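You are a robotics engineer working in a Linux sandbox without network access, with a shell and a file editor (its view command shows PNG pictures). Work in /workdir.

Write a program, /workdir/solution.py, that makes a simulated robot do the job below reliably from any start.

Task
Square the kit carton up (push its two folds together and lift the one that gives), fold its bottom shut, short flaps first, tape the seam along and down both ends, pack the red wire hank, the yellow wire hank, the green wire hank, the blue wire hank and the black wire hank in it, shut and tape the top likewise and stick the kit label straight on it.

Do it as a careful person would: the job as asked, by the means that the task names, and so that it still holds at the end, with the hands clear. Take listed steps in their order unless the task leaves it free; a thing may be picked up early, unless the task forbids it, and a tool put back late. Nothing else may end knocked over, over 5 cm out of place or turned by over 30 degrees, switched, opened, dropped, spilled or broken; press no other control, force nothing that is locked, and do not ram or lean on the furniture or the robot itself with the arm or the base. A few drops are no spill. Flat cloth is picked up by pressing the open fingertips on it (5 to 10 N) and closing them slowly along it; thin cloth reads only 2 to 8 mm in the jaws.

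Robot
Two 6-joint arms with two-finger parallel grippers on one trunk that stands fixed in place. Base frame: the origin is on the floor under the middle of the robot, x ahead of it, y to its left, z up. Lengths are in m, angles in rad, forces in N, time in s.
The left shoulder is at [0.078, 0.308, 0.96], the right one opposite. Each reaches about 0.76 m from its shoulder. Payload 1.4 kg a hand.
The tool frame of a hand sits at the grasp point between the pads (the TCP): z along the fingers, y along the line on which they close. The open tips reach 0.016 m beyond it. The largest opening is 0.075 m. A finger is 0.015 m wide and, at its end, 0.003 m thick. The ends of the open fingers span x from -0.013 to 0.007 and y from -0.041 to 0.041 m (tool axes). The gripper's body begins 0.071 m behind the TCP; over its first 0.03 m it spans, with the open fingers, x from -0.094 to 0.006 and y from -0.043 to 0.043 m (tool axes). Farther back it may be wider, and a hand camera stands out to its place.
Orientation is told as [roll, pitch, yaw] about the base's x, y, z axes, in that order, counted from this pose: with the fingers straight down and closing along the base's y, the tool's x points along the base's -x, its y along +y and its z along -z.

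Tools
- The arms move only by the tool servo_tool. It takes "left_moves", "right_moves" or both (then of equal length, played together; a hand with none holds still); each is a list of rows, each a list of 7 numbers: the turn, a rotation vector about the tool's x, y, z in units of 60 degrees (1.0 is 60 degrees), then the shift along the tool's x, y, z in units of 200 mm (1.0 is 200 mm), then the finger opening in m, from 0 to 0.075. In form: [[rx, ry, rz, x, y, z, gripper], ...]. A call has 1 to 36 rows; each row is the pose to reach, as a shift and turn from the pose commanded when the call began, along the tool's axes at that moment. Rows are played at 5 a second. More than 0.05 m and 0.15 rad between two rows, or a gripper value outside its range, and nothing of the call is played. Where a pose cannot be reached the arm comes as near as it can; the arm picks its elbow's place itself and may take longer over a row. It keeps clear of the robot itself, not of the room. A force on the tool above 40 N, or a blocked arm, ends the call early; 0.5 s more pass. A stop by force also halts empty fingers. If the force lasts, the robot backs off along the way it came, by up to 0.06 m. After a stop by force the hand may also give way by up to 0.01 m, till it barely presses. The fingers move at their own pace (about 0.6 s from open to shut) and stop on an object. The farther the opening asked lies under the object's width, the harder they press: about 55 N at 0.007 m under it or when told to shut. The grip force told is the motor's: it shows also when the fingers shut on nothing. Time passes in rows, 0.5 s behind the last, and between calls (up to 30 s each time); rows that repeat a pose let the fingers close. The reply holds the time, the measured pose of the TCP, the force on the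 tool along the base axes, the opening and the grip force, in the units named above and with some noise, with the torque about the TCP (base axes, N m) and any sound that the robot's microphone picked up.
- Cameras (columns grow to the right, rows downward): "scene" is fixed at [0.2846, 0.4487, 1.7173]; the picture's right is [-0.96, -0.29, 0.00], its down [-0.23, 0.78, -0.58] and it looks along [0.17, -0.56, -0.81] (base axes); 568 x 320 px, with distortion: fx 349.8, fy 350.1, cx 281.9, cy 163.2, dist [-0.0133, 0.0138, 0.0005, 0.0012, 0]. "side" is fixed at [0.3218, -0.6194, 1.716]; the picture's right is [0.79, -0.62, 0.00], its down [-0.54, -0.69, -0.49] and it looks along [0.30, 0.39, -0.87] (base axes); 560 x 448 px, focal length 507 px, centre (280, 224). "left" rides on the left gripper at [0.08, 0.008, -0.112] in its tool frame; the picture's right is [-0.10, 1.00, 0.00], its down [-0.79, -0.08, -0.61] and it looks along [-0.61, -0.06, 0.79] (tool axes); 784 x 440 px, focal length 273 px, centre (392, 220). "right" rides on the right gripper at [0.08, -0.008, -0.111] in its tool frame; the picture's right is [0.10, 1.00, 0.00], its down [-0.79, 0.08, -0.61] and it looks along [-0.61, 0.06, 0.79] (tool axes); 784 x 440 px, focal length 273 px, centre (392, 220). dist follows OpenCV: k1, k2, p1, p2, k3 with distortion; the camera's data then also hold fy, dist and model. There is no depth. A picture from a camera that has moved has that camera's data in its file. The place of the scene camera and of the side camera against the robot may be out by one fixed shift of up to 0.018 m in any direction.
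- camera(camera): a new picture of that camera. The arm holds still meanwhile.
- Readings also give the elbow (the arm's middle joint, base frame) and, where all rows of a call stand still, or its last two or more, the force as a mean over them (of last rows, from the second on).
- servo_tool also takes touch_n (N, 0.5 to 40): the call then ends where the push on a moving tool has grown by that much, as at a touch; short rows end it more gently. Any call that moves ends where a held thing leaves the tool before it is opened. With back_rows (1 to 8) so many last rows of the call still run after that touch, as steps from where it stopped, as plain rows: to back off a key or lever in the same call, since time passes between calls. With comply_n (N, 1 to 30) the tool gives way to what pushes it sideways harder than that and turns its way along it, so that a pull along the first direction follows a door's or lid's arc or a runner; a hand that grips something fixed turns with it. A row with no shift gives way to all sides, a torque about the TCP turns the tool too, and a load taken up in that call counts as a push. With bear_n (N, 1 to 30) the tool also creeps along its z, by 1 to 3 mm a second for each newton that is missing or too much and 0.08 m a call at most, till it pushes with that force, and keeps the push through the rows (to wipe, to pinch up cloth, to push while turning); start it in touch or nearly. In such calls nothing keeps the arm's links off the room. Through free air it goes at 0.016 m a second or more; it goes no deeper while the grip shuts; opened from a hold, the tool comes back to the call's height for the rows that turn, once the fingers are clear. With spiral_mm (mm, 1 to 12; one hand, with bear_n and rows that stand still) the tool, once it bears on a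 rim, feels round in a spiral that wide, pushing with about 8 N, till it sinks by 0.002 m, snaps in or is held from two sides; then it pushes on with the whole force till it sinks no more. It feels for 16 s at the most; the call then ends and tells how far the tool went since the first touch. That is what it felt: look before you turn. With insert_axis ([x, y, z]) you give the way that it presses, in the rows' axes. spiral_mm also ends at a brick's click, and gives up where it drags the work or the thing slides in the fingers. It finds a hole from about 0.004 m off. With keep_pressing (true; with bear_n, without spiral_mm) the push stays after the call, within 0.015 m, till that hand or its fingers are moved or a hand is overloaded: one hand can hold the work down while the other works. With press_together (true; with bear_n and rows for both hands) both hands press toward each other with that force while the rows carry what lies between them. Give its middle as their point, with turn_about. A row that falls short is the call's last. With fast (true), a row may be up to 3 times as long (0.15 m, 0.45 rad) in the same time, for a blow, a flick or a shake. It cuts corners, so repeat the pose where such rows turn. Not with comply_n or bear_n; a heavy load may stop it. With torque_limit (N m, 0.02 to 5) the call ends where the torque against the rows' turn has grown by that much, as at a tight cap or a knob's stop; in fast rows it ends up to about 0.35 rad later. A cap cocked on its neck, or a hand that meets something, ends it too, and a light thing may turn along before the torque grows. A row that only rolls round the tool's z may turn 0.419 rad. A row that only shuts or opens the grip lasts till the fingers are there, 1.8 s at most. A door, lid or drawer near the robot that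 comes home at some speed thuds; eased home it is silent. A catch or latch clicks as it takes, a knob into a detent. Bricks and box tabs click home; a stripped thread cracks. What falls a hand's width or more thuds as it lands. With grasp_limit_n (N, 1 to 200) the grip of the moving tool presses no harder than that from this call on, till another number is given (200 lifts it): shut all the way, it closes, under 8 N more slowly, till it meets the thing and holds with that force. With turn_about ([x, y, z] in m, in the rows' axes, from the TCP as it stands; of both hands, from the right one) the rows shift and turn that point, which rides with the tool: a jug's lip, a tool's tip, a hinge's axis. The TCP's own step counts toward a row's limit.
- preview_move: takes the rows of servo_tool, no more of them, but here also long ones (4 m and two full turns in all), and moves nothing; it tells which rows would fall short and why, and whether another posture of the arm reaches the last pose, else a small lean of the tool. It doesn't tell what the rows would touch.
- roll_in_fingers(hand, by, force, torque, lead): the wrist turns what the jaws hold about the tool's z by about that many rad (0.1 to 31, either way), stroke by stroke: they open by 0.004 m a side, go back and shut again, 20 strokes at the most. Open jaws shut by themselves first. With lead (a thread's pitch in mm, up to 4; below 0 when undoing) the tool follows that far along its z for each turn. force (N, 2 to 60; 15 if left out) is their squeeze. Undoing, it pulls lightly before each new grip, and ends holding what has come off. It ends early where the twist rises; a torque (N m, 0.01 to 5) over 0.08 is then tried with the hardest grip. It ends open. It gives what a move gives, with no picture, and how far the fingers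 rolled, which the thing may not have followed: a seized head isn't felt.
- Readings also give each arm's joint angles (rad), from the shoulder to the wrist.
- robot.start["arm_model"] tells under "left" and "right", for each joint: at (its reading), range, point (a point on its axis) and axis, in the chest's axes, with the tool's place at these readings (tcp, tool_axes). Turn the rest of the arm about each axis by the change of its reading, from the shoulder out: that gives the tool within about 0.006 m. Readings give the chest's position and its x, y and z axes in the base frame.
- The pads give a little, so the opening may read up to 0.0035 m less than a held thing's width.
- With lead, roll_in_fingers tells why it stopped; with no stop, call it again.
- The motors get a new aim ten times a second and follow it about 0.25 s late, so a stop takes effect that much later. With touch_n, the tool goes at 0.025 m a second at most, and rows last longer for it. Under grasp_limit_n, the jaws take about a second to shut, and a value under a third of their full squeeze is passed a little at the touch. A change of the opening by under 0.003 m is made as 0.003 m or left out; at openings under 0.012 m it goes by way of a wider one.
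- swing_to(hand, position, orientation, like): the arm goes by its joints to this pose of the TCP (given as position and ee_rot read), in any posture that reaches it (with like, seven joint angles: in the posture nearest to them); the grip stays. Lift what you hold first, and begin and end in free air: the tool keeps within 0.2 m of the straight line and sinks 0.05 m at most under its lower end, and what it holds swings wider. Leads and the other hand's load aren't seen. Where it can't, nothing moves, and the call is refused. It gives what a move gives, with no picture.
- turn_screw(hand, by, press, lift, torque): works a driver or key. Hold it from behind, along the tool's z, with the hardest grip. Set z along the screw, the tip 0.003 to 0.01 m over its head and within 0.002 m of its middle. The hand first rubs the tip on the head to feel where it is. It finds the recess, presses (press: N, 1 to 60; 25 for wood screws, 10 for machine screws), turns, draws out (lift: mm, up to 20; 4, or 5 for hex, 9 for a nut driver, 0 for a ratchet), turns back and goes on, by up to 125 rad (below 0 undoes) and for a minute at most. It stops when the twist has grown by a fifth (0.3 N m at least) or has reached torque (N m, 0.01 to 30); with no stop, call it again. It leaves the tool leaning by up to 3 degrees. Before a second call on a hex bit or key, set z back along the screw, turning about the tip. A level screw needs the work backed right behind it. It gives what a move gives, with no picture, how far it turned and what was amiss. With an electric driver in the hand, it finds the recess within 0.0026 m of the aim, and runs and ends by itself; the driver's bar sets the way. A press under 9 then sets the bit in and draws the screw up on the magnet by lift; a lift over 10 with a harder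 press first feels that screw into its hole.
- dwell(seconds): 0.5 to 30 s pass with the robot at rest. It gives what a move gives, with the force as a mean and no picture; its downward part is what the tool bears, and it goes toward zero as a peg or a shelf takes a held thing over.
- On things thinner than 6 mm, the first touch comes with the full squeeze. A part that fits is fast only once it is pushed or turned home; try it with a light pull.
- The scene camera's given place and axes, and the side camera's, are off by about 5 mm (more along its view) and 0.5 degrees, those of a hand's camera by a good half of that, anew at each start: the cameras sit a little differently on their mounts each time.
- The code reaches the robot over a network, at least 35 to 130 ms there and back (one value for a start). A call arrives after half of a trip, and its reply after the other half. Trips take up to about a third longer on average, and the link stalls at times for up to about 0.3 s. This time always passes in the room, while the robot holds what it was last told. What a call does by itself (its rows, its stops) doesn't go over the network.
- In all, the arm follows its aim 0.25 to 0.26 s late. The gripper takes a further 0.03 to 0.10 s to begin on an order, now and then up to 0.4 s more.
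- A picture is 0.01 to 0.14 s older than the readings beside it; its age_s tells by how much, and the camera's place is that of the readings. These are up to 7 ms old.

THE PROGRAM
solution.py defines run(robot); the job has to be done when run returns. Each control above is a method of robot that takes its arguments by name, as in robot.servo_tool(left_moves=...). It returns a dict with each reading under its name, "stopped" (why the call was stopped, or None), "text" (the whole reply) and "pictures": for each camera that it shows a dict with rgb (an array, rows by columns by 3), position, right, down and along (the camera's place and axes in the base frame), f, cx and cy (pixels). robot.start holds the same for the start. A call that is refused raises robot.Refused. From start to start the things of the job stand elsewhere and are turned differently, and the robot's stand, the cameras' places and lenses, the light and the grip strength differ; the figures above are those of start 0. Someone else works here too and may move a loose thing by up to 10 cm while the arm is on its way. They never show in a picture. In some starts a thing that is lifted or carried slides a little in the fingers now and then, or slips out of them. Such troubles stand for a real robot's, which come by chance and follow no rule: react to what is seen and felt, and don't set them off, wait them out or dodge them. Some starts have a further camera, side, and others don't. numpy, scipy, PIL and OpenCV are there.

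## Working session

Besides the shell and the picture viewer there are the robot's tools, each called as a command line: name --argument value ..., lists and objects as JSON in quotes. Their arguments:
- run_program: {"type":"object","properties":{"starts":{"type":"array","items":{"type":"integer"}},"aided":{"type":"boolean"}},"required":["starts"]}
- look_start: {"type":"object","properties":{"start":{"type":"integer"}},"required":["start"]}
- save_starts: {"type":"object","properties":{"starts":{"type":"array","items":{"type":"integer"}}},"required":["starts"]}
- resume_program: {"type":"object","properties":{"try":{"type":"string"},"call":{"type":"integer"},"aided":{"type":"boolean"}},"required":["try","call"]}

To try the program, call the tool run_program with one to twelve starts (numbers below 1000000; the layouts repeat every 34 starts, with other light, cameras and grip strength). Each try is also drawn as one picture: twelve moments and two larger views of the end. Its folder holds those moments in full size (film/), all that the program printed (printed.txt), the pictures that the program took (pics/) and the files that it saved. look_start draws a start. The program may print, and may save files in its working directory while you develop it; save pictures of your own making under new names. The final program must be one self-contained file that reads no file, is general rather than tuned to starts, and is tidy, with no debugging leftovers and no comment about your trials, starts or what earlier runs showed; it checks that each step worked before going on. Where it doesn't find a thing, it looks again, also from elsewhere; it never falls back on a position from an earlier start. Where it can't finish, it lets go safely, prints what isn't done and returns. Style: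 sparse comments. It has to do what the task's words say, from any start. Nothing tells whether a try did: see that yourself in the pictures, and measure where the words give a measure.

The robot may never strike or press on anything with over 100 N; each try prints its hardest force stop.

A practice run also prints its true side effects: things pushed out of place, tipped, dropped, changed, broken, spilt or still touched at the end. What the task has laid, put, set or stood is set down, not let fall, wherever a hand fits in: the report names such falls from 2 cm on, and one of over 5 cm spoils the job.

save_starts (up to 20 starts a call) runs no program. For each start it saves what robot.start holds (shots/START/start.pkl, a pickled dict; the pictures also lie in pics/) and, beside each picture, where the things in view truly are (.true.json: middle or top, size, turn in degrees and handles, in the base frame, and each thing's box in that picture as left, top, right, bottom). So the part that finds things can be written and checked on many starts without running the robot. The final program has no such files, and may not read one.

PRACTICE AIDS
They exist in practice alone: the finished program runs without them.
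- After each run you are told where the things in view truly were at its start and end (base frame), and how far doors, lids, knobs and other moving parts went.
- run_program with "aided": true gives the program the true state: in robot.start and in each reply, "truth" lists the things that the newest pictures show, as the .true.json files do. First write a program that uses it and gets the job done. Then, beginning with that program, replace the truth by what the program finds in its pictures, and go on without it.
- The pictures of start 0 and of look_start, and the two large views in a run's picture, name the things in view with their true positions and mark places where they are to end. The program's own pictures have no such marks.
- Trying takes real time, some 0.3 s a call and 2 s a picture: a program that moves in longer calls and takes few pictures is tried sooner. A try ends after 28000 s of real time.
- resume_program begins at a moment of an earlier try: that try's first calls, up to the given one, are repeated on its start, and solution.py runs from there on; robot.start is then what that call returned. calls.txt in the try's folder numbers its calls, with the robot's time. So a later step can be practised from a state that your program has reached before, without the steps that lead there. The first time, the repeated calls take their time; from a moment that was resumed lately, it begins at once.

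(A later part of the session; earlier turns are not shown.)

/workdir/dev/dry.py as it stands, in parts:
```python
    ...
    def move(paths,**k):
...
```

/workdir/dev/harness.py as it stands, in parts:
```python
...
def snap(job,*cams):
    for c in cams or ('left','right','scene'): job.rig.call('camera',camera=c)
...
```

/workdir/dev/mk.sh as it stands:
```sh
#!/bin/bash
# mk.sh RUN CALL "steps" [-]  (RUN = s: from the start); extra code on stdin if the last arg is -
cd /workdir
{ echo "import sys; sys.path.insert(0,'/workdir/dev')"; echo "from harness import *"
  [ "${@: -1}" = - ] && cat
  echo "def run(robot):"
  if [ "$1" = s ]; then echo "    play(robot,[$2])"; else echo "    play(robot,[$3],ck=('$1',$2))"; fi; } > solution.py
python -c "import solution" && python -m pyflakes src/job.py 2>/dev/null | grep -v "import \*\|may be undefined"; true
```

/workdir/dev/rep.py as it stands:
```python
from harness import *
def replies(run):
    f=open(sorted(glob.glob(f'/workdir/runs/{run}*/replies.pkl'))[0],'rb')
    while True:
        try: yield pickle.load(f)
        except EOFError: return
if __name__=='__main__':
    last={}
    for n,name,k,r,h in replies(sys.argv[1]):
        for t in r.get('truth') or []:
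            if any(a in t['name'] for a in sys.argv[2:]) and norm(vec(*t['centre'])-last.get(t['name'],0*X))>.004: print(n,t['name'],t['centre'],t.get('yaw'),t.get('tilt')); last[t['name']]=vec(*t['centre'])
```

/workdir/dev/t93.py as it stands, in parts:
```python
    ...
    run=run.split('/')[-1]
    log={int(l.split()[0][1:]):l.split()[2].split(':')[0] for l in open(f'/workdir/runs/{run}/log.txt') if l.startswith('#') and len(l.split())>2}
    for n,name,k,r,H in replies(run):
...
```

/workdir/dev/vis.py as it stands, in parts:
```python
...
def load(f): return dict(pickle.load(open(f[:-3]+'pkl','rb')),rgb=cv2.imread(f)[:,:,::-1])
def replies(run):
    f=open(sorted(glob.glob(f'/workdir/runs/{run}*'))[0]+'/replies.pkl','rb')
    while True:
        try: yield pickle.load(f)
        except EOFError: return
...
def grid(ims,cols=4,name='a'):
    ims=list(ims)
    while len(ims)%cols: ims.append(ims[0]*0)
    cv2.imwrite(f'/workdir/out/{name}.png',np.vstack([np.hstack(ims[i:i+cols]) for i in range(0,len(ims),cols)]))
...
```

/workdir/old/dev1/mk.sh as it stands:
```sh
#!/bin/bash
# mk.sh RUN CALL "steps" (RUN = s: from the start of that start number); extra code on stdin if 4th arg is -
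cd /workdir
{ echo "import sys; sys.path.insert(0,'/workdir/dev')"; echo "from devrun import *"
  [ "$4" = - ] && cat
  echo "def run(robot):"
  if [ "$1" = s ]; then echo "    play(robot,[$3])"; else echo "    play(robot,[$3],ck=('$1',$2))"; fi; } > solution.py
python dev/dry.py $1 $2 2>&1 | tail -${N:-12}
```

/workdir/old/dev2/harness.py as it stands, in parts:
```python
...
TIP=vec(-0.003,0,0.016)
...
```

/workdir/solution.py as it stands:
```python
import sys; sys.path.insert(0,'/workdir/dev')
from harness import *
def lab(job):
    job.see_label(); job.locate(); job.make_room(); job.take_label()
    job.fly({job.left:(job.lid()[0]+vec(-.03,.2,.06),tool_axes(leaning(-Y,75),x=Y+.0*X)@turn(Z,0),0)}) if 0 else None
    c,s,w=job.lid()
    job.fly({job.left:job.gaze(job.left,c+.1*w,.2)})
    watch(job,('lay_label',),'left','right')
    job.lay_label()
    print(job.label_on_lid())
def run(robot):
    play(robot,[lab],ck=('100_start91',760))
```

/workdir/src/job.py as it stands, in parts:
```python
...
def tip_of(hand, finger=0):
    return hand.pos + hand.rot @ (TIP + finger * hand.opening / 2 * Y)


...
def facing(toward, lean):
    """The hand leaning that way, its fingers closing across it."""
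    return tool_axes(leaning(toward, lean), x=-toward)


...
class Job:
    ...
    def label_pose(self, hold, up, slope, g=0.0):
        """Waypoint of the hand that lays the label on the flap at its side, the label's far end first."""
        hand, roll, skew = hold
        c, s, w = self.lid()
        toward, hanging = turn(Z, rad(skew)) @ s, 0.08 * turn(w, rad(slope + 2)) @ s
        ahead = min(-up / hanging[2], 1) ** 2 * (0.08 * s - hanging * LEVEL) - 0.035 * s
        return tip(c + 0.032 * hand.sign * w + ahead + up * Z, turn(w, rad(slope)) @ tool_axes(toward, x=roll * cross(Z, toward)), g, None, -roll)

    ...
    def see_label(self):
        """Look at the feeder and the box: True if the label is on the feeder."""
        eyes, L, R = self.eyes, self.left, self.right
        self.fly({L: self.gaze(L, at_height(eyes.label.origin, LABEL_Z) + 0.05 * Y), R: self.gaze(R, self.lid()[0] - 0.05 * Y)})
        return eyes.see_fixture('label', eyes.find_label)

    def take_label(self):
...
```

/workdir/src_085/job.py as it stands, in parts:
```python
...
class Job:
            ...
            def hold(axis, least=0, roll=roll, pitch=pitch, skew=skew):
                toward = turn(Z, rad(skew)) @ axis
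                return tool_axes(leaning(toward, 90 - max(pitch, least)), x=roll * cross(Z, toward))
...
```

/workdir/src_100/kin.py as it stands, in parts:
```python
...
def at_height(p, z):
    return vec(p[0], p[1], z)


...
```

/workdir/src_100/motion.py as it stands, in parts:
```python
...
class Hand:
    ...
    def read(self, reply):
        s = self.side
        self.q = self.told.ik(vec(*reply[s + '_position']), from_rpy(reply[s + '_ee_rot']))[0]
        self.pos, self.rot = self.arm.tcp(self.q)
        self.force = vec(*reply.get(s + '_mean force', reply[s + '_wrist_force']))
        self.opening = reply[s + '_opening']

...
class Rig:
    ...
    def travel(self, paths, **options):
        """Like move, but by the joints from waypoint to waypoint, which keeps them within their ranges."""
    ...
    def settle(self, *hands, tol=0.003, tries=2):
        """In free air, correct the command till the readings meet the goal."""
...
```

```bash
cd /workdir; ls runs | tail -n 3; diff <(cat src_100/job.py) src/job.py | grep -c '^[<>]'; ls runs/101_start91 | head -30; wc -l runs/100_start91/calls.txt; sed -n '1,3p;755,765p' runs/100_start91/calls.txt | cut -c1-150
```

```text
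100_start98
100_start99
101_start91
82
c762_left.jpg
c762_left.pkl
c763_right.jpg
c763_right.pkl
c764_scene.jpg
c764_scene.pkl
c765_side.jpg
c765_side.pkl
c766_left.jpg
c766_left.pkl
c767_right.jpg
c767_right.pkl
c768_scene.jpg
c768_scene.pkl
c769_side.jpg
c769_side.pkl
c771_left.jpg
c771_left.pkl
c772_right.jpg
c772_right.pkl
c773_scene.jpg
c773_scene.pkl
c774_side.jpg
c774_side.pkl
c778_left.jpg
c778_left.pkl
c779_right.jpg
c779_right.pkl
c780_scene.jpg
c780_scene.pkl
873 runs/100_start91/calls.txt
1 3.6 s servo_tool
2 3.7 s camera
3 3.8 s camera
755 1153.5 s camera
756 1160.1 s servo_tool
757 1162.7 s servo_tool
758 1162.8 s camera
759 1162.9 s camera
760 1163.0 s camera
761 1163.1 s camera
762 1163.2 s camera
763 1163.3 s camera
764 1163.5 s camera
765 1163.5 s camera
```

```bash
cd /workdir/dev; ./mk.sh s "'survey','plan',lab" - <<'E'
VAR=[(0,0,0),(.007,0,0),(.014,0,0),(0,.007,0),(-.007,0,0),(.007,.007,0),(0,0,1),(.007,0,1),(.014,0,1),(0,.007,1),(-.007,0,1),(.007,.007,1)]
def lab(job):
    k=(int(os.getcwd().split('start')[-1].split('/')[0])//34-100)%12; back,high,new=VAR[k]; print('VAR',VAR[k])
    rig,L=job.rig,job.left; c=at_height(job.eyes.carton.origin,TABLE+.009)+.03*Y; s=X; w=Y
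    job.lid=lambda:(c,s,w); job.see_label(); job.take_label(); hold=job.hold; hand=hold[0]
    def pose(up,slope,g=0.,fwd=0.):
        p,*r=job.label_pose(hold,up,slope,g); k=np.clip((.05-up)/.034,0,1); return (p+k*(high*Z-back*s)+fwd*s,*r)
    rig.travel({hand:[pose(.11,40)]})
    p=c+.2*w+.02*s+.06*Z; rig.travel({L:[(p+.1*Z,facing(-w,25),OPEN),(p,facing(-w,25),OPEN)]})
    rig.move({hand:[pose(up,40) for up in (.11,.07)]},step=.015); rig.settle(hand)
    rig.move({hand:[pose(up,slope) for up,slope in ((.05,40),(.04,40),(.028,42),(.016,44))]},step=.006); snap(job,'left')
    rig.move({hand:[pose(up,slope,.016) for up,slope in ((.016,44),(.014,60),(.009,80))]},step=.003); snap(job,'left')
    if new:
        rig.move({hand:[pose(.005,95,.016,.006),pose(.005,105,.016,.014)]},step=.003); snap(job,'left')
        rig.move({hand:[(hand.p+.02*Z+.01*s,None,None)]},step=.004); snap(job,'left'); rig.move({hand:[(hand.p+.06*Z,None,None)]},step=.008)
    else:
        rig.move({hand:[(hand.p+.02*Z-.01*s,None,None)]},step=.008); snap(job,'left'); rig.move({hand:[(hand.p+.06*Z-.01*s,None,None)]},step=.008)
    snap(job,'left')
E
python -c "print([34*(100+k)+23 for k in range(12)])"
```

```text
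[3423, 3457, 3491, 3525, 3559, 3593, 3627, 3661, 3695, 3729, 3763, 3797]
```

run_program --starts '[3423,3491,3525,3593,3695,3797]' --aided true

```text
start 3423: the program crashed; ended at 87 s after 50 calls; force stops 0; side effects: none; picture: runs/102_start3423/film.png
truly, at the start (base frame, m): kit carton middle [0.42, -0.23, 0.742], turned -88.0 degrees; wire hank middle [0.277, -0.055, 0.753], turned 171.0 degrees; kit carton inside top [0.38, -0.231, 0.813], turned -88.0 degrees; wire hank middle [0.603, -0.13, 0.753], turned -57.0 degrees; wire hank middle [0.347, 0.134, 0.753], turned -177.0 degrees; wire hank middle [0.356, -0.037, 0.753], turned -20.0 degrees; wire hank middle [0.471, 0.144, 0.753], turned -9.0 degrees; kit label middle [0.569, 0.071, 0.815], turned -96.0 degrees; kit carton left bottom flap middle [0.341, -0.203, 0.748], turned to 0.0 degrees (shut 90.0, open 0.0); kit carton front bottom flap middle [0.338, -0.233, 0.742], turned to 0.0 degrees (shut 90.0, open 0.0); kit carton left wall middle [0.419, -0.2, 0.748], turned to 2.0 degrees (shut 90.0, open 0.0); kit carton left top flap middle [0.496, -0.197, 0.748], turned to 0.0 degrees (shut 90.0, open 0.0); tote middle [0.468, 0.597, 0.782], turned -90.0 degrees; kit carton front top flap middle [0.501, -0.226, 0.742], turned to 0.0 degrees (shut 90.0, open 0.0); kit carton back bottom flap middle [0.344, -0.373, 0.751], turned to 0.0 degrees (shut 90.0, open 0.0); kit carton back wall middle [0.425, -0.369, 0.751], turned to 178.0 degrees (shut 90.0, open 0.0)
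truly, at the end (base frame, m): kit carton middle [0.427, -0.226, 0.742], turned -88.0 degrees; wire hank middle [0.277, -0.055, 0.753], turned 171.0 degrees; kit carton inside top [0.388, -0.227, 0.813], turned -88.0 degrees; wire hank middle [0.603, -0.13, 0.753], turned -57.0 degrees; wire hank middle [0.347, 0.134, 0.753], turned -177.0 degrees; wire hank middle [0.356, -0.037, 0.753], turned -20.0 degrees; wire hank middle [0.471, 0.144, 0.753], turned -9.0 degrees; kit label middle [0.431, -0.301, 0.753], turned -90.0 degrees; kit carton back bottom flap middle [0.351, -0.369, 0.751], turned to 0.0 degrees (shut 90.0, open 0.0); kit carton left wall middle [0.426, -0.196, 0.748], turned to 2.0 degrees (shut 90.0, open 0.0); kit carton back wall middle [0.433, -0.366, 0.751], turned to 178.0 degrees (shut 90.0, open 0.0); kit carton front bottom flap middle [0.346, -0.229, 0.742], turned to 0.0 degrees (shut 90.0, open 0.0); kit carton right bottom flap middle [0.356, -0.399, 0.744], turned to -0.0 degrees (shut 90.0, open 0.0); kit carton left top flap middle [0.504, -0.193, 0.748], turned to 0.0 degrees (shut 90.0, open 0.0); kit carton left bottom flap middle [0.349, -0.199, 0.748], turned to 0.0 degrees (shut 90.0, open 0.0); kit carton right wall middle [0.434, -0.396, 0.744], turned to 2.0 degrees (shut 90.0, open 0.0)
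truly, parts that move: kit carton left bottom flap turns from 90 (shut) to 0 (open) degrees: 0 at the start, 0 to 0 on the way, 0 at the end; kit carton front bottom flap turns from 90 (shut) to 0 (open) degrees: 0 at the start, 0 to 0 on the way, 0 at the end; kit carton left wall turns from 90 (shut) to 0 (open) degrees: 2 at the start, 2 to 2 on the way, 2 at the end; kit carton left top flap turns from 90 (shut) to 0 (open) degrees: 0 at the start, 0 to 0 on the way, 0 at the end; kit carton front top flap turns from 90 (shut) to 0 (open) degrees: 0 at the start, 0 to 0 on the way, 0 at the end; kit carton back bottom flap turns from 90 (shut) to 0 (open) degrees: 0 at the start, 0 to 0 on the way, 0 at the end; kit carton back wall turns from 90 (shut) to 0 (open) degrees: 178 at the start, 178 to 178 on the way, 178 at the end; kit carton back top flap turns from 90 (shut) to 0 (open) degrees: 0 at the start, 0 to 0 on the way, 0 at the end
Traceback (most recent call last):
  File "solution.py", line 22, in run
    play(robot,['survey','plan',lab])
    ~~~~^^^^^^^^^^^^^^^^^^^^^^^^^^^^^
  File "/workdir/dev/harness.py", line 79, in play
    save(job)
    ~~~~^^^^^
  File "/workdir/dev/harness.py", line 55, in save
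    Keep(open(f'ck{rig.n}.pkl','wb')).dump((rig.n,rig.heard,[vars(h) for h in rig.hands],{k:v for k,v in vars(job.eyes).items() if k!='views'},vars(job))); print('CHECKPOINT',rig.n)
    ~~~~~~~~~~~~~~~~~~~~~~~~~~~~~~~~~~~~~~^^^^^^^^^^^^^^^^^^^^^^^^^^^^^^^^^^^^^^^^^^^^^^^^^^^^^^^^^^^^^^^^^^^^^^^^^^^^^^^^^^^^^^^^^^^^^^^^^^^^^^^^^^^^^^^^
AttributeError: Can't get local object 'lab.<locals>.<lambda>'

start 3491: the program crashed; ended at 81 s after 47 calls; force stops 0; side effects: none; picture: runs/102_start3491/film.png
truly, at the start (base frame, m): kit carton middle [0.42, -0.23, 0.742], turned -88.0 degrees; wire hank middle [0.277, -0.055, 0.753], turned 171.0 degrees; kit carton inside top [0.38, -0.231, 0.813], turned -88.0 degrees; wire hank middle [0.603, -0.13, 0.753], turned -57.0 degrees; wire hank middle [0.347, 0.134, 0.753], turned -177.0 degrees; wire hank middle [0.356, -0.037, 0.753], turned -20.0 degrees; wire hank middle [0.471, 0.144, 0.753], turned -9.0 degrees; kit label middle [0.569, 0.071, 0.815], turned -96.0 degrees; kit carton left bottom flap middle [0.341, -0.203, 0.748], turned to 0.0 degrees (shut 90.0, open 0.0); kit carton front bottom flap middle [0.338, -0.233, 0.742], turned to 0.0 degrees (shut 90.0, open 0.0); kit carton left wall middle [0.419, -0.2, 0.748], turned to 2.0 degrees (shut 90.0, open 0.0); kit carton left top flap middle [0.496, -0.197, 0.748], turned to 0.0 degrees (shut 90.0, open 0.0); kit carton front top flap middle [0.501, -0.226, 0.742], turned to 0.0 degrees (shut 90.0, open 0.0); kit carton back bottom flap middle [0.344, -0.373, 0.751], turned to 0.0 degrees (shut 90.0, open 0.0); kit carton back wall middle [0.425, -0.369, 0.751], turned to 178.0 degrees (shut 90.0, open 0.0); kit carton right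 bottom flap middle [0.349, -0.403, 0.744], turned to -0.0 degrees (shut 90.0, open 0.0)
truly, at the end (base frame, m): kit carton middle [0.416, -0.224, 0.742], turned -91.0 degrees; wire hank middle [0.277, -0.055, 0.753], turned 171.0 degrees; kit carton inside top [0.376, -0.223, 0.813], turned -91.0 degrees; wire hank middle [0.603, -0.13, 0.753], turned -57.0 degrees; wire hank middle [0.347, 0.134, 0.753], turned -177.0 degrees; wire hank middle [0.356, -0.037, 0.753], turned -20.0 degrees; wire hank middle [0.471, 0.144, 0.753], turned -9.0 degrees; kit label middle [0.414, -0.305, 0.753], turned -93.0 degrees; kit carton back bottom flap middle [0.332, -0.362, 0.751], turned to 0.0 degrees (shut 90.0, open 0.0); kit carton back wall middle [0.413, -0.364, 0.751], turned to 178.0 degrees (shut 90.0, open 0.0); kit carton left wall middle [0.416, -0.194, 0.748], turned to 2.0 degrees (shut 90.0, open 0.0); kit carton right bottom flap middle [0.335, -0.392, 0.744], turned to -0.0 degrees (shut 90.0, open 0.0); kit carton front bottom flap middle [0.334, -0.222, 0.742], turned to 0.0 degrees (shut 90.0, open 0.0); kit carton left top flap middle [0.494, -0.195, 0.748], turned to 0.0 degrees (shut 90.0, open 0.0); kit carton right wall middle [0.412, -0.394, 0.744], turned to 2.0 degrees (shut 90.0, open 0.0); kit carton left bottom flap middle [0.339, -0.192, 0.748], turned to 0.0 degrees (shut 90.0, open 0.0)
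truly, parts that move: kit carton left bottom flap turns from 90 (shut) to 0 (open) degrees: 0 at the start, 0 to 0 on the way, 0 at the end; kit carton front bottom flap turns from 90 (shut) to 0 (open) degrees: 0 at the start, 0 to 0 on the way, 0 at the end; kit carton left wall turns from 90 (shut) to 0 (open) degrees: 2 at the start, 2 to 2 on the way, 2 at the end; kit carton left top flap turns from 90 (shut) to 0 (open) degrees: 0 at the start, 0 to 0 on the way, 0 at the end; kit carton front top flap turns from 90 (shut) to 0 (open) degrees: 0 at the start, 0 to 0 on the way, 0 at the end; kit carton back bottom flap turns from 90 (shut) to 0 (open) degrees: 0 at the start, 0 to 0 on the way, 0 at the end; kit carton back wall turns from 90 (shut) to 0 (open) degrees: 178 at the start, 178 to 178 on the way, 178 at the end; kit carton right bottom flap turns from 90 (shut) to 0 (open) degrees: -0 at the start, -0 to -0 on the way, -0 at the end
Traceback (most recent call last):
  File "solution.py", line 22, in run
    play(robot,['survey','plan',lab])
    ~~~~^^^^^^^^^^^^^^^^^^^^^^^^^^^^^
  File "/workdir/dev/harness.py", line 79, in play
    save(job)
    ~~~~^^^^^
  File "/workdir/dev/harness.py", line 55, in save
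    Keep(open(f'ck{rig.n}.pkl','wb')).dump((rig.n,rig.heard,[vars(h) for h in rig.hands],{k:v for k,v in vars(job.eyes).items() if k!='views'},vars(job))); print('CHECKPOINT',rig.n)
    ~~~~~~~~~~~~~~~~~~~~~~~~~~~~~~~~~~~~~~^^^^^^^^^^^^^^^^^^^^^^^^^^^^^^^^^^^^^^^^^^^^^^^^^^^^^^^^^^^^^^^^^^^^^^^^^^^^^^^^^^^^^^^^^^^^^^^^^^^^^^^^^^^^^^^^
AttributeError: Can't get local object 'lab.<locals>.<lambda>'

start 3525: the program crashed; ended at 80 s after 50 calls; force stops 0; side effects: none; picture: runs/102_start3525/film.png
truly, at the start (base frame, m): kit carton middle [0.42, -0.23, 0.742], turned -88.0 degrees; wire hank middle [0.277, -0.055, 0.753], turned 171.0 degrees; kit carton inside top [0.38, -0.231, 0.813], turned -88.0 degrees; wire hank middle [0.603, -0.13, 0.753], turned -57.0 degrees; wire hank middle [0.347, 0.134, 0.753], turned -177.0 degrees; wire hank middle [0.356, -0.037, 0.753], turned -20.0 degrees; wire hank middle [0.471, 0.144, 0.753], turned -9.0 degrees; kit label middle [0.569, 0.071, 0.815], turned -96.0 degrees; kit carton left bottom flap middle [0.341, -0.203, 0.748], turned to 0.0 degrees (shut 90.0, open 0.0); kit carton front bottom flap middle [0.338, -0.233, 0.742], turned to 0.0 degrees (shut 90.0, open 0.0); kit carton left wall middle [0.419, -0.2, 0.748], turned to 2.0 degrees (shut 90.0, open 0.0); kit carton left top flap middle [0.496, -0.197, 0.748], turned to 0.0 degrees (shut 90.0, open 0.0); kit carton back bottom flap middle [0.344, -0.373, 0.751], turned to 0.0 degrees (shut 90.0, open 0.0); kit carton front top flap middle [0.501, -0.226, 0.742], turned to 0.0 degrees (shut 90.0, open 0.0); kit carton back wall middle [0.425, -0.369, 0.751], turned to 178.0 degrees (shut 90.0, open 0.0); kit carton back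 top flap middle [0.507, -0.366, 0.751], turned to 0.0 degrees (shut 90.0, open 0.0)
truly, at the end (base frame, m): kit carton middle [0.426, -0.225, 0.742], turned -89.0 degrees; wire hank middle [0.277, -0.055, 0.753], turned 171.0 degrees; kit carton inside top [0.386, -0.225, 0.813], turned -89.0 degrees; wire hank middle [0.603, -0.13, 0.753], turned -57.0 degrees; wire hank middle [0.347, 0.134, 0.753], turned -177.0 degrees; wire hank middle [0.356, -0.037, 0.753], turned -20.0 degrees; wire hank middle [0.471, 0.144, 0.753], turned -9.0 degrees; kit label middle [0.427, -0.307, 0.753], turned -92.0 degrees; kit carton back bottom flap middle [0.347, -0.366, 0.751], turned to 0.0 degrees (shut 90.0, open 0.0); kit carton back wall middle [0.428, -0.365, 0.751], turned to 178.0 degrees (shut 90.0, open 0.0); kit carton left wall middle [0.425, -0.195, 0.748], turned to 2.0 degrees (shut 90.0, open 0.0); kit carton front bottom flap middle [0.344, -0.226, 0.742], turned to 0.0 degrees (shut 90.0, open 0.0); kit carton left top flap middle [0.503, -0.193, 0.748], turned to 0.0 degrees (shut 90.0, open 0.0); kit carton left bottom flap middle [0.348, -0.196, 0.748], turned to 0.0 degrees (shut 90.0, open 0.0); kit carton front top flap middle [0.507, -0.223, 0.742], turned to 0.0 degrees (shut 90.0, open 0.0); kit carton back top flap middle [0.51, -0.363, 0.751], turned to 0.0 degrees (shut 90.0, open 0.0)
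truly, parts that move: kit carton left bottom flap turns from 90 (shut) to 0 (open) degrees: 0 at the start, 0 to 0 on the way, 0 at the end; kit carton front bottom flap turns from 90 (shut) to 0 (open) degrees: 0 at the start, 0 to 0 on the way, 0 at the end; kit carton left wall turns from 90 (shut) to 0 (open) degrees: 2 at the start, 2 to 2 on the way, 2 at the end; kit carton left top flap turns from 90 (shut) to 0 (open) degrees: 0 at the start, 0 to 0 on the way, 0 at the end; kit carton back bottom flap turns from 90 (shut) to 0 (open) degrees: 0 at the start, 0 to 0 on the way, 0 at the end; kit carton front top flap turns from 90 (shut) to 0 (open) degrees: 0 at the start, 0 to 0 on the way, 0 at the end; kit carton back wall turns from 90 (shut) to 0 (open) degrees: 178 at the start, 178 to 178 on the way, 178 at the end; kit carton back top flap turns from 90 (shut) to 0 (open) degrees: 0 at the start, 0 to 0 on the way, 0 at the end
Traceback (most recent call last):
  File "solution.py", line 22, in run
    play(robot,['survey','plan',lab])
    ~~~~^^^^^^^^^^^^^^^^^^^^^^^^^^^^^
  File "/workdir/dev/harness.py", line 79, in play
    save(job)
    ~~~~^^^^^
  File "/workdir/dev/harness.py", line 55, in save
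    Keep(open(f'ck{rig.n}.pkl','wb')).dump((rig.n,rig.heard,[vars(h) for h in rig.hands],{k:v for k,v in vars(job.eyes).items() if k!='views'},vars(job))); print('CHECKPOINT',rig.n)
    ~~~~~~~~~~~~~~~~~~~~~~~~~~~~~~~~~~~~~~^^^^^^^^^^^^^^^^^^^^^^^^^^^^^^^^^^^^^^^^^^^^^^^^^^^^^^^^^^^^^^^^^^^^^^^^^^^^^^^^^^^^^^^^^^^^^^^^^^^^^^^^^^^^^^^^
AttributeError: Can't get local object 'lab.<locals>.<lambda>'

start 3593: the program crashed; ended at 83 s after 49 calls; force stops 0; side effects: none; picture: runs/102_start3593/film.png
truly, at the start (base frame, m): kit carton middle [0.42, -0.23, 0.742], turned -88.0 degrees; wire hank middle [0.277, -0.055, 0.753], turned 171.0 degrees; kit carton inside top [0.38, -0.231, 0.813], turned -88.0 degrees; wire hank middle [0.603, -0.13, 0.753], turned -57.0 degrees; wire hank middle [0.347, 0.134, 0.753], turned -177.0 degrees; wire hank middle [0.356, -0.037, 0.753], turned -20.0 degrees; wire hank middle [0.471, 0.144, 0.753], turned -9.0 degrees; kit label middle [0.569, 0.071, 0.815], turned -96.0 degrees; kit carton left bottom flap middle [0.341, -0.203, 0.748], turned to 0.0 degrees (shut 90.0, open 0.0); kit carton front bottom flap middle [0.338, -0.233, 0.742], turned to 0.0 degrees (shut 90.0, open 0.0); kit carton left wall middle [0.419, -0.2, 0.748], turned to 2.0 degrees (shut 90.0, open 0.0); kit carton back bottom flap middle [0.344, -0.373, 0.751], turned to 0.0 degrees (shut 90.0, open 0.0); kit carton back wall middle [0.425, -0.369, 0.751], turned to 178.0 degrees (shut 90.0, open 0.0); kit carton left top flap middle [0.496, -0.197, 0.748], turned to 0.0 degrees (shut 90.0, open 0.0); kit carton right bottom flap middle [0.349, -0.403, 0.744], turned to -0.0 degrees (shut 90.0, open 0.0); kit carton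 front top flap middle [0.501, -0.226, 0.742], turned to 0.0 degrees (shut 90.0, open 0.0)
truly, at the end (base frame, m): kit carton middle [0.416, -0.225, 0.742], turned -89.0 degrees; wire hank middle [0.277, -0.055, 0.753], turned 171.0 degrees; kit carton inside top [0.377, -0.226, 0.813], turned -89.0 degrees; wire hank middle [0.603, -0.13, 0.753], turned -57.0 degrees; wire hank middle [0.347, 0.134, 0.753], turned -177.0 degrees; wire hank middle [0.356, -0.037, 0.753], turned -20.0 degrees; wire hank middle [0.471, 0.144, 0.753], turned -9.0 degrees; kit label middle [0.418, -0.304, 0.753], turned -91.0 degrees; kit carton back bottom flap middle [0.338, -0.366, 0.751], turned to 0.0 degrees (shut 90.0, open 0.0); kit carton left wall middle [0.416, -0.194, 0.748], turned to 2.0 degrees (shut 90.0, open 0.0); kit carton back wall middle [0.42, -0.364, 0.751], turned to 178.0 degrees (shut 90.0, open 0.0); kit carton left top flap middle [0.493, -0.193, 0.748], turned to 0.0 degrees (shut 90.0, open 0.0); kit carton front bottom flap middle [0.335, -0.227, 0.742], turned to 0.0 degrees (shut 90.0, open 0.0); kit carton right bottom flap middle [0.343, -0.396, 0.744], turned to -0.0 degrees (shut 90.0, open 0.0); kit carton right wall middle [0.421, -0.395, 0.744], turned to 2.0 degrees (shut 90.0, open 0.0); kit carton left bottom flap middle [0.338, -0.196, 0.748], turned to 0.0 degrees (shut 90.0, open 0.0)
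truly, parts that move: kit carton left bottom flap turns from 90 (shut) to 0 (open) degrees: 0 at the start, 0 to 0 on the way, 0 at the end; kit carton front bottom flap turns from 90 (shut) to 0 (open) degrees: 0 at the start, 0 to 0 on the way, 0 at the end; kit carton left wall turns from 90 (shut) to 0 (open) degrees: 2 at the start, 2 to 2 on the way, 2 at the end; kit carton back bottom flap turns from 90 (shut) to 0 (open) degrees: 0 at the start, 0 to 0 on the way, 0 at the end; kit carton back wall turns from 90 (shut) to 0 (open) degrees: 178 at the start, 178 to 178 on the way, 178 at the end; kit carton left top flap turns from 90 (shut) to 0 (open) degrees: 0 at the start, 0 to 0 on the way, 0 at the end; kit carton right bottom flap turns from 90 (shut) to 0 (open) degrees: -0 at the start, -0 to -0 on the way, -0 at the end; kit carton front top flap turns from 90 (shut) to 0 (open) degrees: 0 at the start, 0 to 0 on the way, 0 at the end
Traceback (most recent call last):
  File "solution.py", line 22, in run
    play(robot,['survey','plan',lab])
    ~~~~^^^^^^^^^^^^^^^^^^^^^^^^^^^^^
  File "/workdir/dev/harness.py", line 79, in play
    save(job)
    ~~~~^^^^^
  File "/workdir/dev/harness.py", line 55, in save
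    Keep(open(f'ck{rig.n}.pkl','wb')).dump((rig.n,rig.heard,[vars(h) for h in rig.hands],{k:v for k,v in vars(job.eyes).items() if k!='views'},vars(job))); print('CHECKPOINT',rig.n)
    ~~~~~~~~~~~~~~~~~~~~~~~~~~~~~~~~~~~~~~^^^^^^^^^^^^^^^^^^^^^^^^^^^^^^^^^^^^^^^^^^^^^^^^^^^^^^^^^^^^^^^^^^^^^^^^^^^^^^^^^^^^^^^^^^^^^^^^^^^^^^^^^^^^^^^^
AttributeError: Can't get local object 'lab.<locals>.<lambda>'

start 3695: the program crashed; ended at 88 s after 53 calls; force stops 0; side effects: none; picture: runs/102_start3695/film.png
truly, at the start (base frame, m): kit carton middle [0.42, -0.23, 0.742], turned -88.0 degrees; wire hank middle [0.277, -0.055, 0.753], turned 171.0 degrees; kit carton inside top [0.38, -0.231, 0.813], turned -88.0 degrees; wire hank middle [0.603, -0.13, 0.753], turned -57.0 degrees; wire hank middle [0.347, 0.134, 0.753], turned -177.0 degrees; wire hank middle [0.356, -0.037, 0.753], turned -20.0 degrees; wire hank middle [0.471, 0.144, 0.753], turned -9.0 degrees; kit label middle [0.569, 0.071, 0.815], turned -96.0 degrees; kit carton left bottom flap middle [0.341, -0.203, 0.748], turned to 0.0 degrees (shut 90.0, open 0.0); kit carton front bottom flap middle [0.338, -0.233, 0.742], turned to 0.0 degrees (shut 90.0, open 0.0); kit carton left wall middle [0.419, -0.2, 0.748], turned to 2.0 degrees (shut 90.0, open 0.0); kit carton back bottom flap middle [0.344, -0.373, 0.751], turned to 0.0 degrees (shut 90.0, open 0.0); kit carton back wall middle [0.425, -0.369, 0.751], turned to 178.0 degrees (shut 90.0, open 0.0); kit carton left top flap middle [0.496, -0.197, 0.748], turned to 0.0 degrees (shut 90.0, open 0.0); kit carton front top flap middle [0.501, -0.226, 0.742], turned to 0.0 degrees (shut 90.0, open 0.0); tote middle [0.468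, 0.597, 0.782], turned -90.0 degrees
truly, at the end (base frame, m): kit carton middle [0.407, -0.227, 0.793], turned -87.0 degrees; wire hank middle [0.277, -0.055, 0.753], turned 171.0 degrees; kit carton inside top [0.401, -0.231, 0.874], turned -87.0 degrees; wire hank middle [0.603, -0.13, 0.753], turned -57.0 degrees; wire hank middle [0.347, 0.134, 0.753], turned -177.0 degrees; wire hank middle [0.356, -0.037, 0.753], turned -20.0 degrees; wire hank middle [0.471, 0.144, 0.753], turned -9.0 degrees; kit label middle [0.432, -0.304, 0.814], turned -88.0 degrees; kit carton back wall middle [0.422, -0.367, 0.801], turned to 175.6 degrees (shut 90.0, open 0.0); kit carton back bottom flap middle [0.348, -0.372, 0.834], turned to 0.0 degrees (shut 90.0, open 0.0); kit carton front bottom flap middle [0.333, -0.233, 0.826], turned to 0.1 degrees (shut 90.0, open 0.0); kit carton left wall middle [0.409, -0.197, 0.802], turned to 4.4 degrees (shut 90.0, open 0.0); kit carton right bottom flap middle [0.349, -0.402, 0.823], turned to 0.0 degrees (shut 90.0, open 0.0); kit carton left bottom flap middle [0.339, -0.203, 0.834], turned to 0.0 degrees (shut 90.0, open 0.0); kit carton back top flap middle [0.495, -0.361, 0.768], turned to 0.0 degrees (shut 90.0, open 0.0); kit carton left top flap middle [0.48, -0.192, 0.77], turned to 0.0 degrees (shut 90.0, open 0.0)
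truly, parts that move: kit carton left bottom flap turns from 90 (shut) to 0 (open) degrees: 0 at the start, 0 to 0 on the way, 0 at the end; kit carton front bottom flap turns from 90 (shut) to 0 (open) degrees: 0 at the start, 0 to 0.1 on the way, 0.1 at the end; kit carton left wall turns from 90 (shut) to 0 (open) degrees: 2 at the start, 2 to 4.4 on the way, 4.4 at the end; kit carton back bottom flap turns from 90 (shut) to 0 (open) degrees: 0 at the start, 0 to 0 on the way, 0 at the end; kit carton back wall turns from 90 (shut) to 0 (open) degrees: 178 at the start, 175.6 to 178 on the way, 175.6 at the end; kit carton left top flap turns from 90 (shut) to 0 (open) degrees: 0 at the start, 0 to 0 on the way, 0 at the end; kit carton front top flap turns from 90 (shut) to 0 (open) degrees: 0 at the start, 0 to 0 on the way, 0 at the end; kit carton back top flap turns from 90 (shut) to 0 (open) degrees: 0 at the start, 0 to 0 on the way, 0 at the end
Traceback (most recent call last):
  File "solution.py", line 22, in run
    play(robot,['survey','plan',lab])
    ~~~~^^^^^^^^^^^^^^^^^^^^^^^^^^^^^
  File "/workdir/dev/harness.py", line 79, in play
    save(job)
    ~~~~^^^^^
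  File "/workdir/dev/harness.py", line 55, in save
    Keep(open(f'ck{rig.n}.pkl','wb')).dump((rig.n,rig.heard,[vars(h) for h in rig.hands],{k:v for k,v in vars(job.eyes).items() if k!='views'},vars(job))); print('CHECKPOINT',rig.n)
    ~~~~~~~~~~~~~~~~~~~~~~~~~~~~~~~~~~~~~~^^^^^^^^^^^^^^^^^^^^^^^^^^^^^^^^^^^^^^^^^^^^^^^^^^^^^^^^^^^^^^^^^^^^^^^^^^^^^^^^^^^^^^^^^^^^^^^^^^^^^^^^^^^^^^^^
AttributeError: Can't get local object 'lab.<locals>.<lambda>'

start 3797: the program crashed; ended at 86 s after 50 calls; force stops 0; side effects: none; picture: runs/102_start3797/film.png
truly, at the start (base frame, m): kit carton middle [0.42, -0.23, 0.742], turned -88.0 degrees; wire hank middle [0.277, -0.055, 0.753], turned 171.0 degrees; kit carton inside top [0.38, -0.231, 0.813], turned -88.0 degrees; wire hank middle [0.603, -0.13, 0.753], turned -57.0 degrees; wire hank middle [0.347, 0.134, 0.753], turned -177.0 degrees; wire hank middle [0.356, -0.037, 0.753], turned -20.0 degrees; wire hank middle [0.471, 0.144, 0.753], turned -9.0 degrees; kit label middle [0.569, 0.071, 0.815], turned -96.0 degrees; kit carton left bottom flap middle [0.341, -0.203, 0.748], turned to 0.0 degrees (shut 90.0, open 0.0); kit carton front bottom flap middle [0.338, -0.233, 0.742], turned to 0.0 degrees (shut 90.0, open 0.0); kit carton left wall middle [0.419, -0.2, 0.748], turned to 2.0 degrees (shut 90.0, open 0.0); kit carton back bottom flap middle [0.344, -0.373, 0.751], turned to 0.0 degrees (shut 90.0, open 0.0); tote middle [0.468, 0.597, 0.782], turned -90.0 degrees; kit carton back wall middle [0.425, -0.369, 0.751], turned to 178.0 degrees (shut 90.0, open 0.0); kit carton right bottom flap middle [0.349, -0.403, 0.744], turned to -0.0 degrees (shut 90.0, open 0.0); kit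 carton left top flap middle [0.496, -0.197, 0.748], turned to 0.0 degrees (shut 90.0, open 0.0)
truly, at the end (base frame, m): kit carton middle [0.416, -0.225, 0.742], turned -89.0 degrees; wire hank middle [0.277, -0.055, 0.753], turned 171.0 degrees; kit carton inside top [0.377, -0.225, 0.813], turned -89.0 degrees; wire hank middle [0.603, -0.13, 0.753], turned -57.0 degrees; wire hank middle [0.347, 0.134, 0.753], turned -177.0 degrees; wire hank middle [0.356, -0.037, 0.753], turned -20.0 degrees; wire hank middle [0.471, 0.144, 0.753], turned -9.0 degrees; kit label middle [0.416, -0.304, 0.753], turned -91.0 degrees; kit carton back wall middle [0.418, -0.365, 0.751], turned to 178.0 degrees (shut 90.0, open 0.0); kit carton left wall middle [0.416, -0.195, 0.748], turned to 2.0 degrees (shut 90.0, open 0.0); kit carton right wall middle [0.418, -0.395, 0.744], turned to 2.0 degrees (shut 90.0, open 0.0); kit carton back top flap middle [0.499, -0.364, 0.751], turned to 0.0 degrees (shut 90.0, open 0.0); kit carton back bottom flap middle [0.336, -0.366, 0.751], turned to 0.0 degrees (shut 90.0, open 0.0); kit carton left top flap middle [0.493, -0.194, 0.748], turned to 0.0 degrees (shut 90.0, open 0.0); kit carton front top flap middle [0.498, -0.224, 0.742], turned to 0.0 degrees (shut 90.0, open 0.0); kit carton front bottom flap middle [0.335, -0.226, 0.742], turned to 0.0 degrees (shut 90.0, open 0.0)
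truly, parts that move: kit carton left bottom flap turns from 90 (shut) to 0 (open) degrees: 0 at the start, 0 to 0 on the way, 0 at the end; kit carton front bottom flap turns from 90 (shut) to 0 (open) degrees: 0 at the start, 0 to 0 on the way, 0 at the end; kit carton left wall turns from 90 (shut) to 0 (open) degrees: 2 at the start, 2 to 2 on the way, 2 at the end; kit carton back bottom flap turns from 90 (shut) to 0 (open) degrees: 0 at the start, 0 to 0 on the way, 0 at the end; kit carton back wall turns from 90 (shut) to 0 (open) degrees: 178 at the start, 178 to 178 on the way, 178 at the end; kit carton right bottom flap turns from 90 (shut) to 0 (open) degrees: -0 at the start, -0 to -0 on the way, -0 at the end; kit carton left top flap turns from 90 (shut) to 0 (open) degrees: 0 at the start, 0 to 0 on the way, 0 at the end; kit carton front top flap turns from 90 (shut) to 0 (open) degrees: 0 at the start, 0 to 0 on the way, 0 at the end
Traceback (most recent call last):
  File "solution.py", line 22, in run
    play(robot,['survey','plan',lab])
    ~~~~^^^^^^^^^^^^^^^^^^^^^^^^^^^^^
  File "/workdir/dev/harness.py", line 79, in play
    save(job)
    ~~~~^^^^^
  File "/workdir/dev/harness.py", line 55, in save
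    Keep(open(f'ck{rig.n}.pkl','wb')).dump((rig.n,rig.heard,[vars(h) for h in rig.hands],{k:v for k,v in vars(job.eyes).items() if k!='views'},vars(job))); print('CHECKPOINT',rig.n)
    ~~~~~~~~~~~~~~~~~~~~~~~~~~~~~~~~~~~~~~^^^^^^^^^^^^^^^^^^^^^^^^^^^^^^^^^^^^^^^^^^^^^^^^^^^^^^^^^^^^^^^^^^^^^^^^^^^^^^^^^^^^^^^^^^^^^^^^^^^^^^^^^^^^^^^^
AttributeError: Can't get local object 'lab.<locals>.<lambda>'
```

```bash
cd /workdir/dev; cat > t96.py <<'E'
from rep import *
from vis import grid
ims=[]
for run in sorted(glob.glob(f'/workdir/runs/{sys.argv[1]}_*')):
    L=open(run+'/log.txt').read().split('\n'); o=[l for l in L if l.startswith('VAR')][0]+' '+[l for l in L if l.startswith(('left (','right ('))][-1]
    log={int(l.split()[0][1:]):l.split()[2] for l in L if l.startswith('#') and len(l.split())>2}
    RS=list(replies(run.split('/')[-1])); cams=[r for r in RS if r[1]=='camera' and RS[r[0]-2][1]!='camera' and log[r[0]-1].startswith('lab')]
    row=[]
    for n,name,k,r,H in cams:
        t=[t for t in r['truth'] if t['name']=='kit label']; h=H['right']; tp=tip_of(types.SimpleNamespace(**h),1) if 0 else h['pos']+h['rot']@TIP
        if t: o+=f" [x{(t[0]['centre'][0]-tp[0])*1000:.0f} z{(t[0]['centre'][2]-.753)*1000:.0f} t{t[0]['tilt']} tip{(tp[2]-.753)*1000:.0f}]"
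        p=pickle.load(open(f'{run}/c{n:03d}_left.pkl','rb')); d=(at_height(tp,.765)+.03*X-vec(*p['position']))@np.array([p[a] for a in('right','down','along')]).T; u,v=d[:2]/d[2]*p['f']+(p['cx'],p['cy'])
        im=cv2.imread(f'{run}/c{n:03d}_left.jpg'); row.append(cv2.warpAffine(im,np.array([[-2.2,0,190+2.2*u],[0,-2.2,130+2.2*v]]),(380,230),flags=2))
    print(run[-4:],o); ims+=(row+[row[0]*0]*5)[:5]
grid(ims,5)
E
python t96.py 102
```

```text
3423 VAR (0, 0, 0) right (-1, 0) 15.0 [x40 z10 t1 tip16] [x34 z9 t0 tip9] [x50 z0 t0 tip23] [x57 z0 t0 tip85]
3491 VAR (0.014, 0, 0) right (-1, 0) 15.0 [x42 z10 t1 tip17] [x36 z11 t0 tip10] [x50 z0 t0 tip24] [x56 z0 t0 tip86]
3525 VAR (0, 0.007, 0) right (-1, 0) 15.0 [x40 z12 t7 tip20] [x34 z11 t0 tip16] [x46 z0 t0 tip30] [x53 z0 t0 tip92]
3593 VAR (0.007, 0.007, 0) right (-1, 0) 15.0 [x40 z11 t1 tip18] [x33 z11 t0 tip16] [x44 z0 t0 tip31] [x52 z0 t0 tip92]
3695 VAR (0.014, 0, 1) right (-1, 0) 15.0 [x44 z10 t0 tip20] [x35 z11 t0 tip10] [x42 z13 t0 tip10] [x34 z21 t1 tip23] [x32 z61 t24 tip75]
3797 VAR (0.007, 0.007, 1) right (-1, 0) 15.0 [x38 z12 t7 tip19] [x30 z12 t0 tip17] [x29 z14 t0 tip7] [x20 z14 t0 tip25] [x5 z0 t0 tip85]
```

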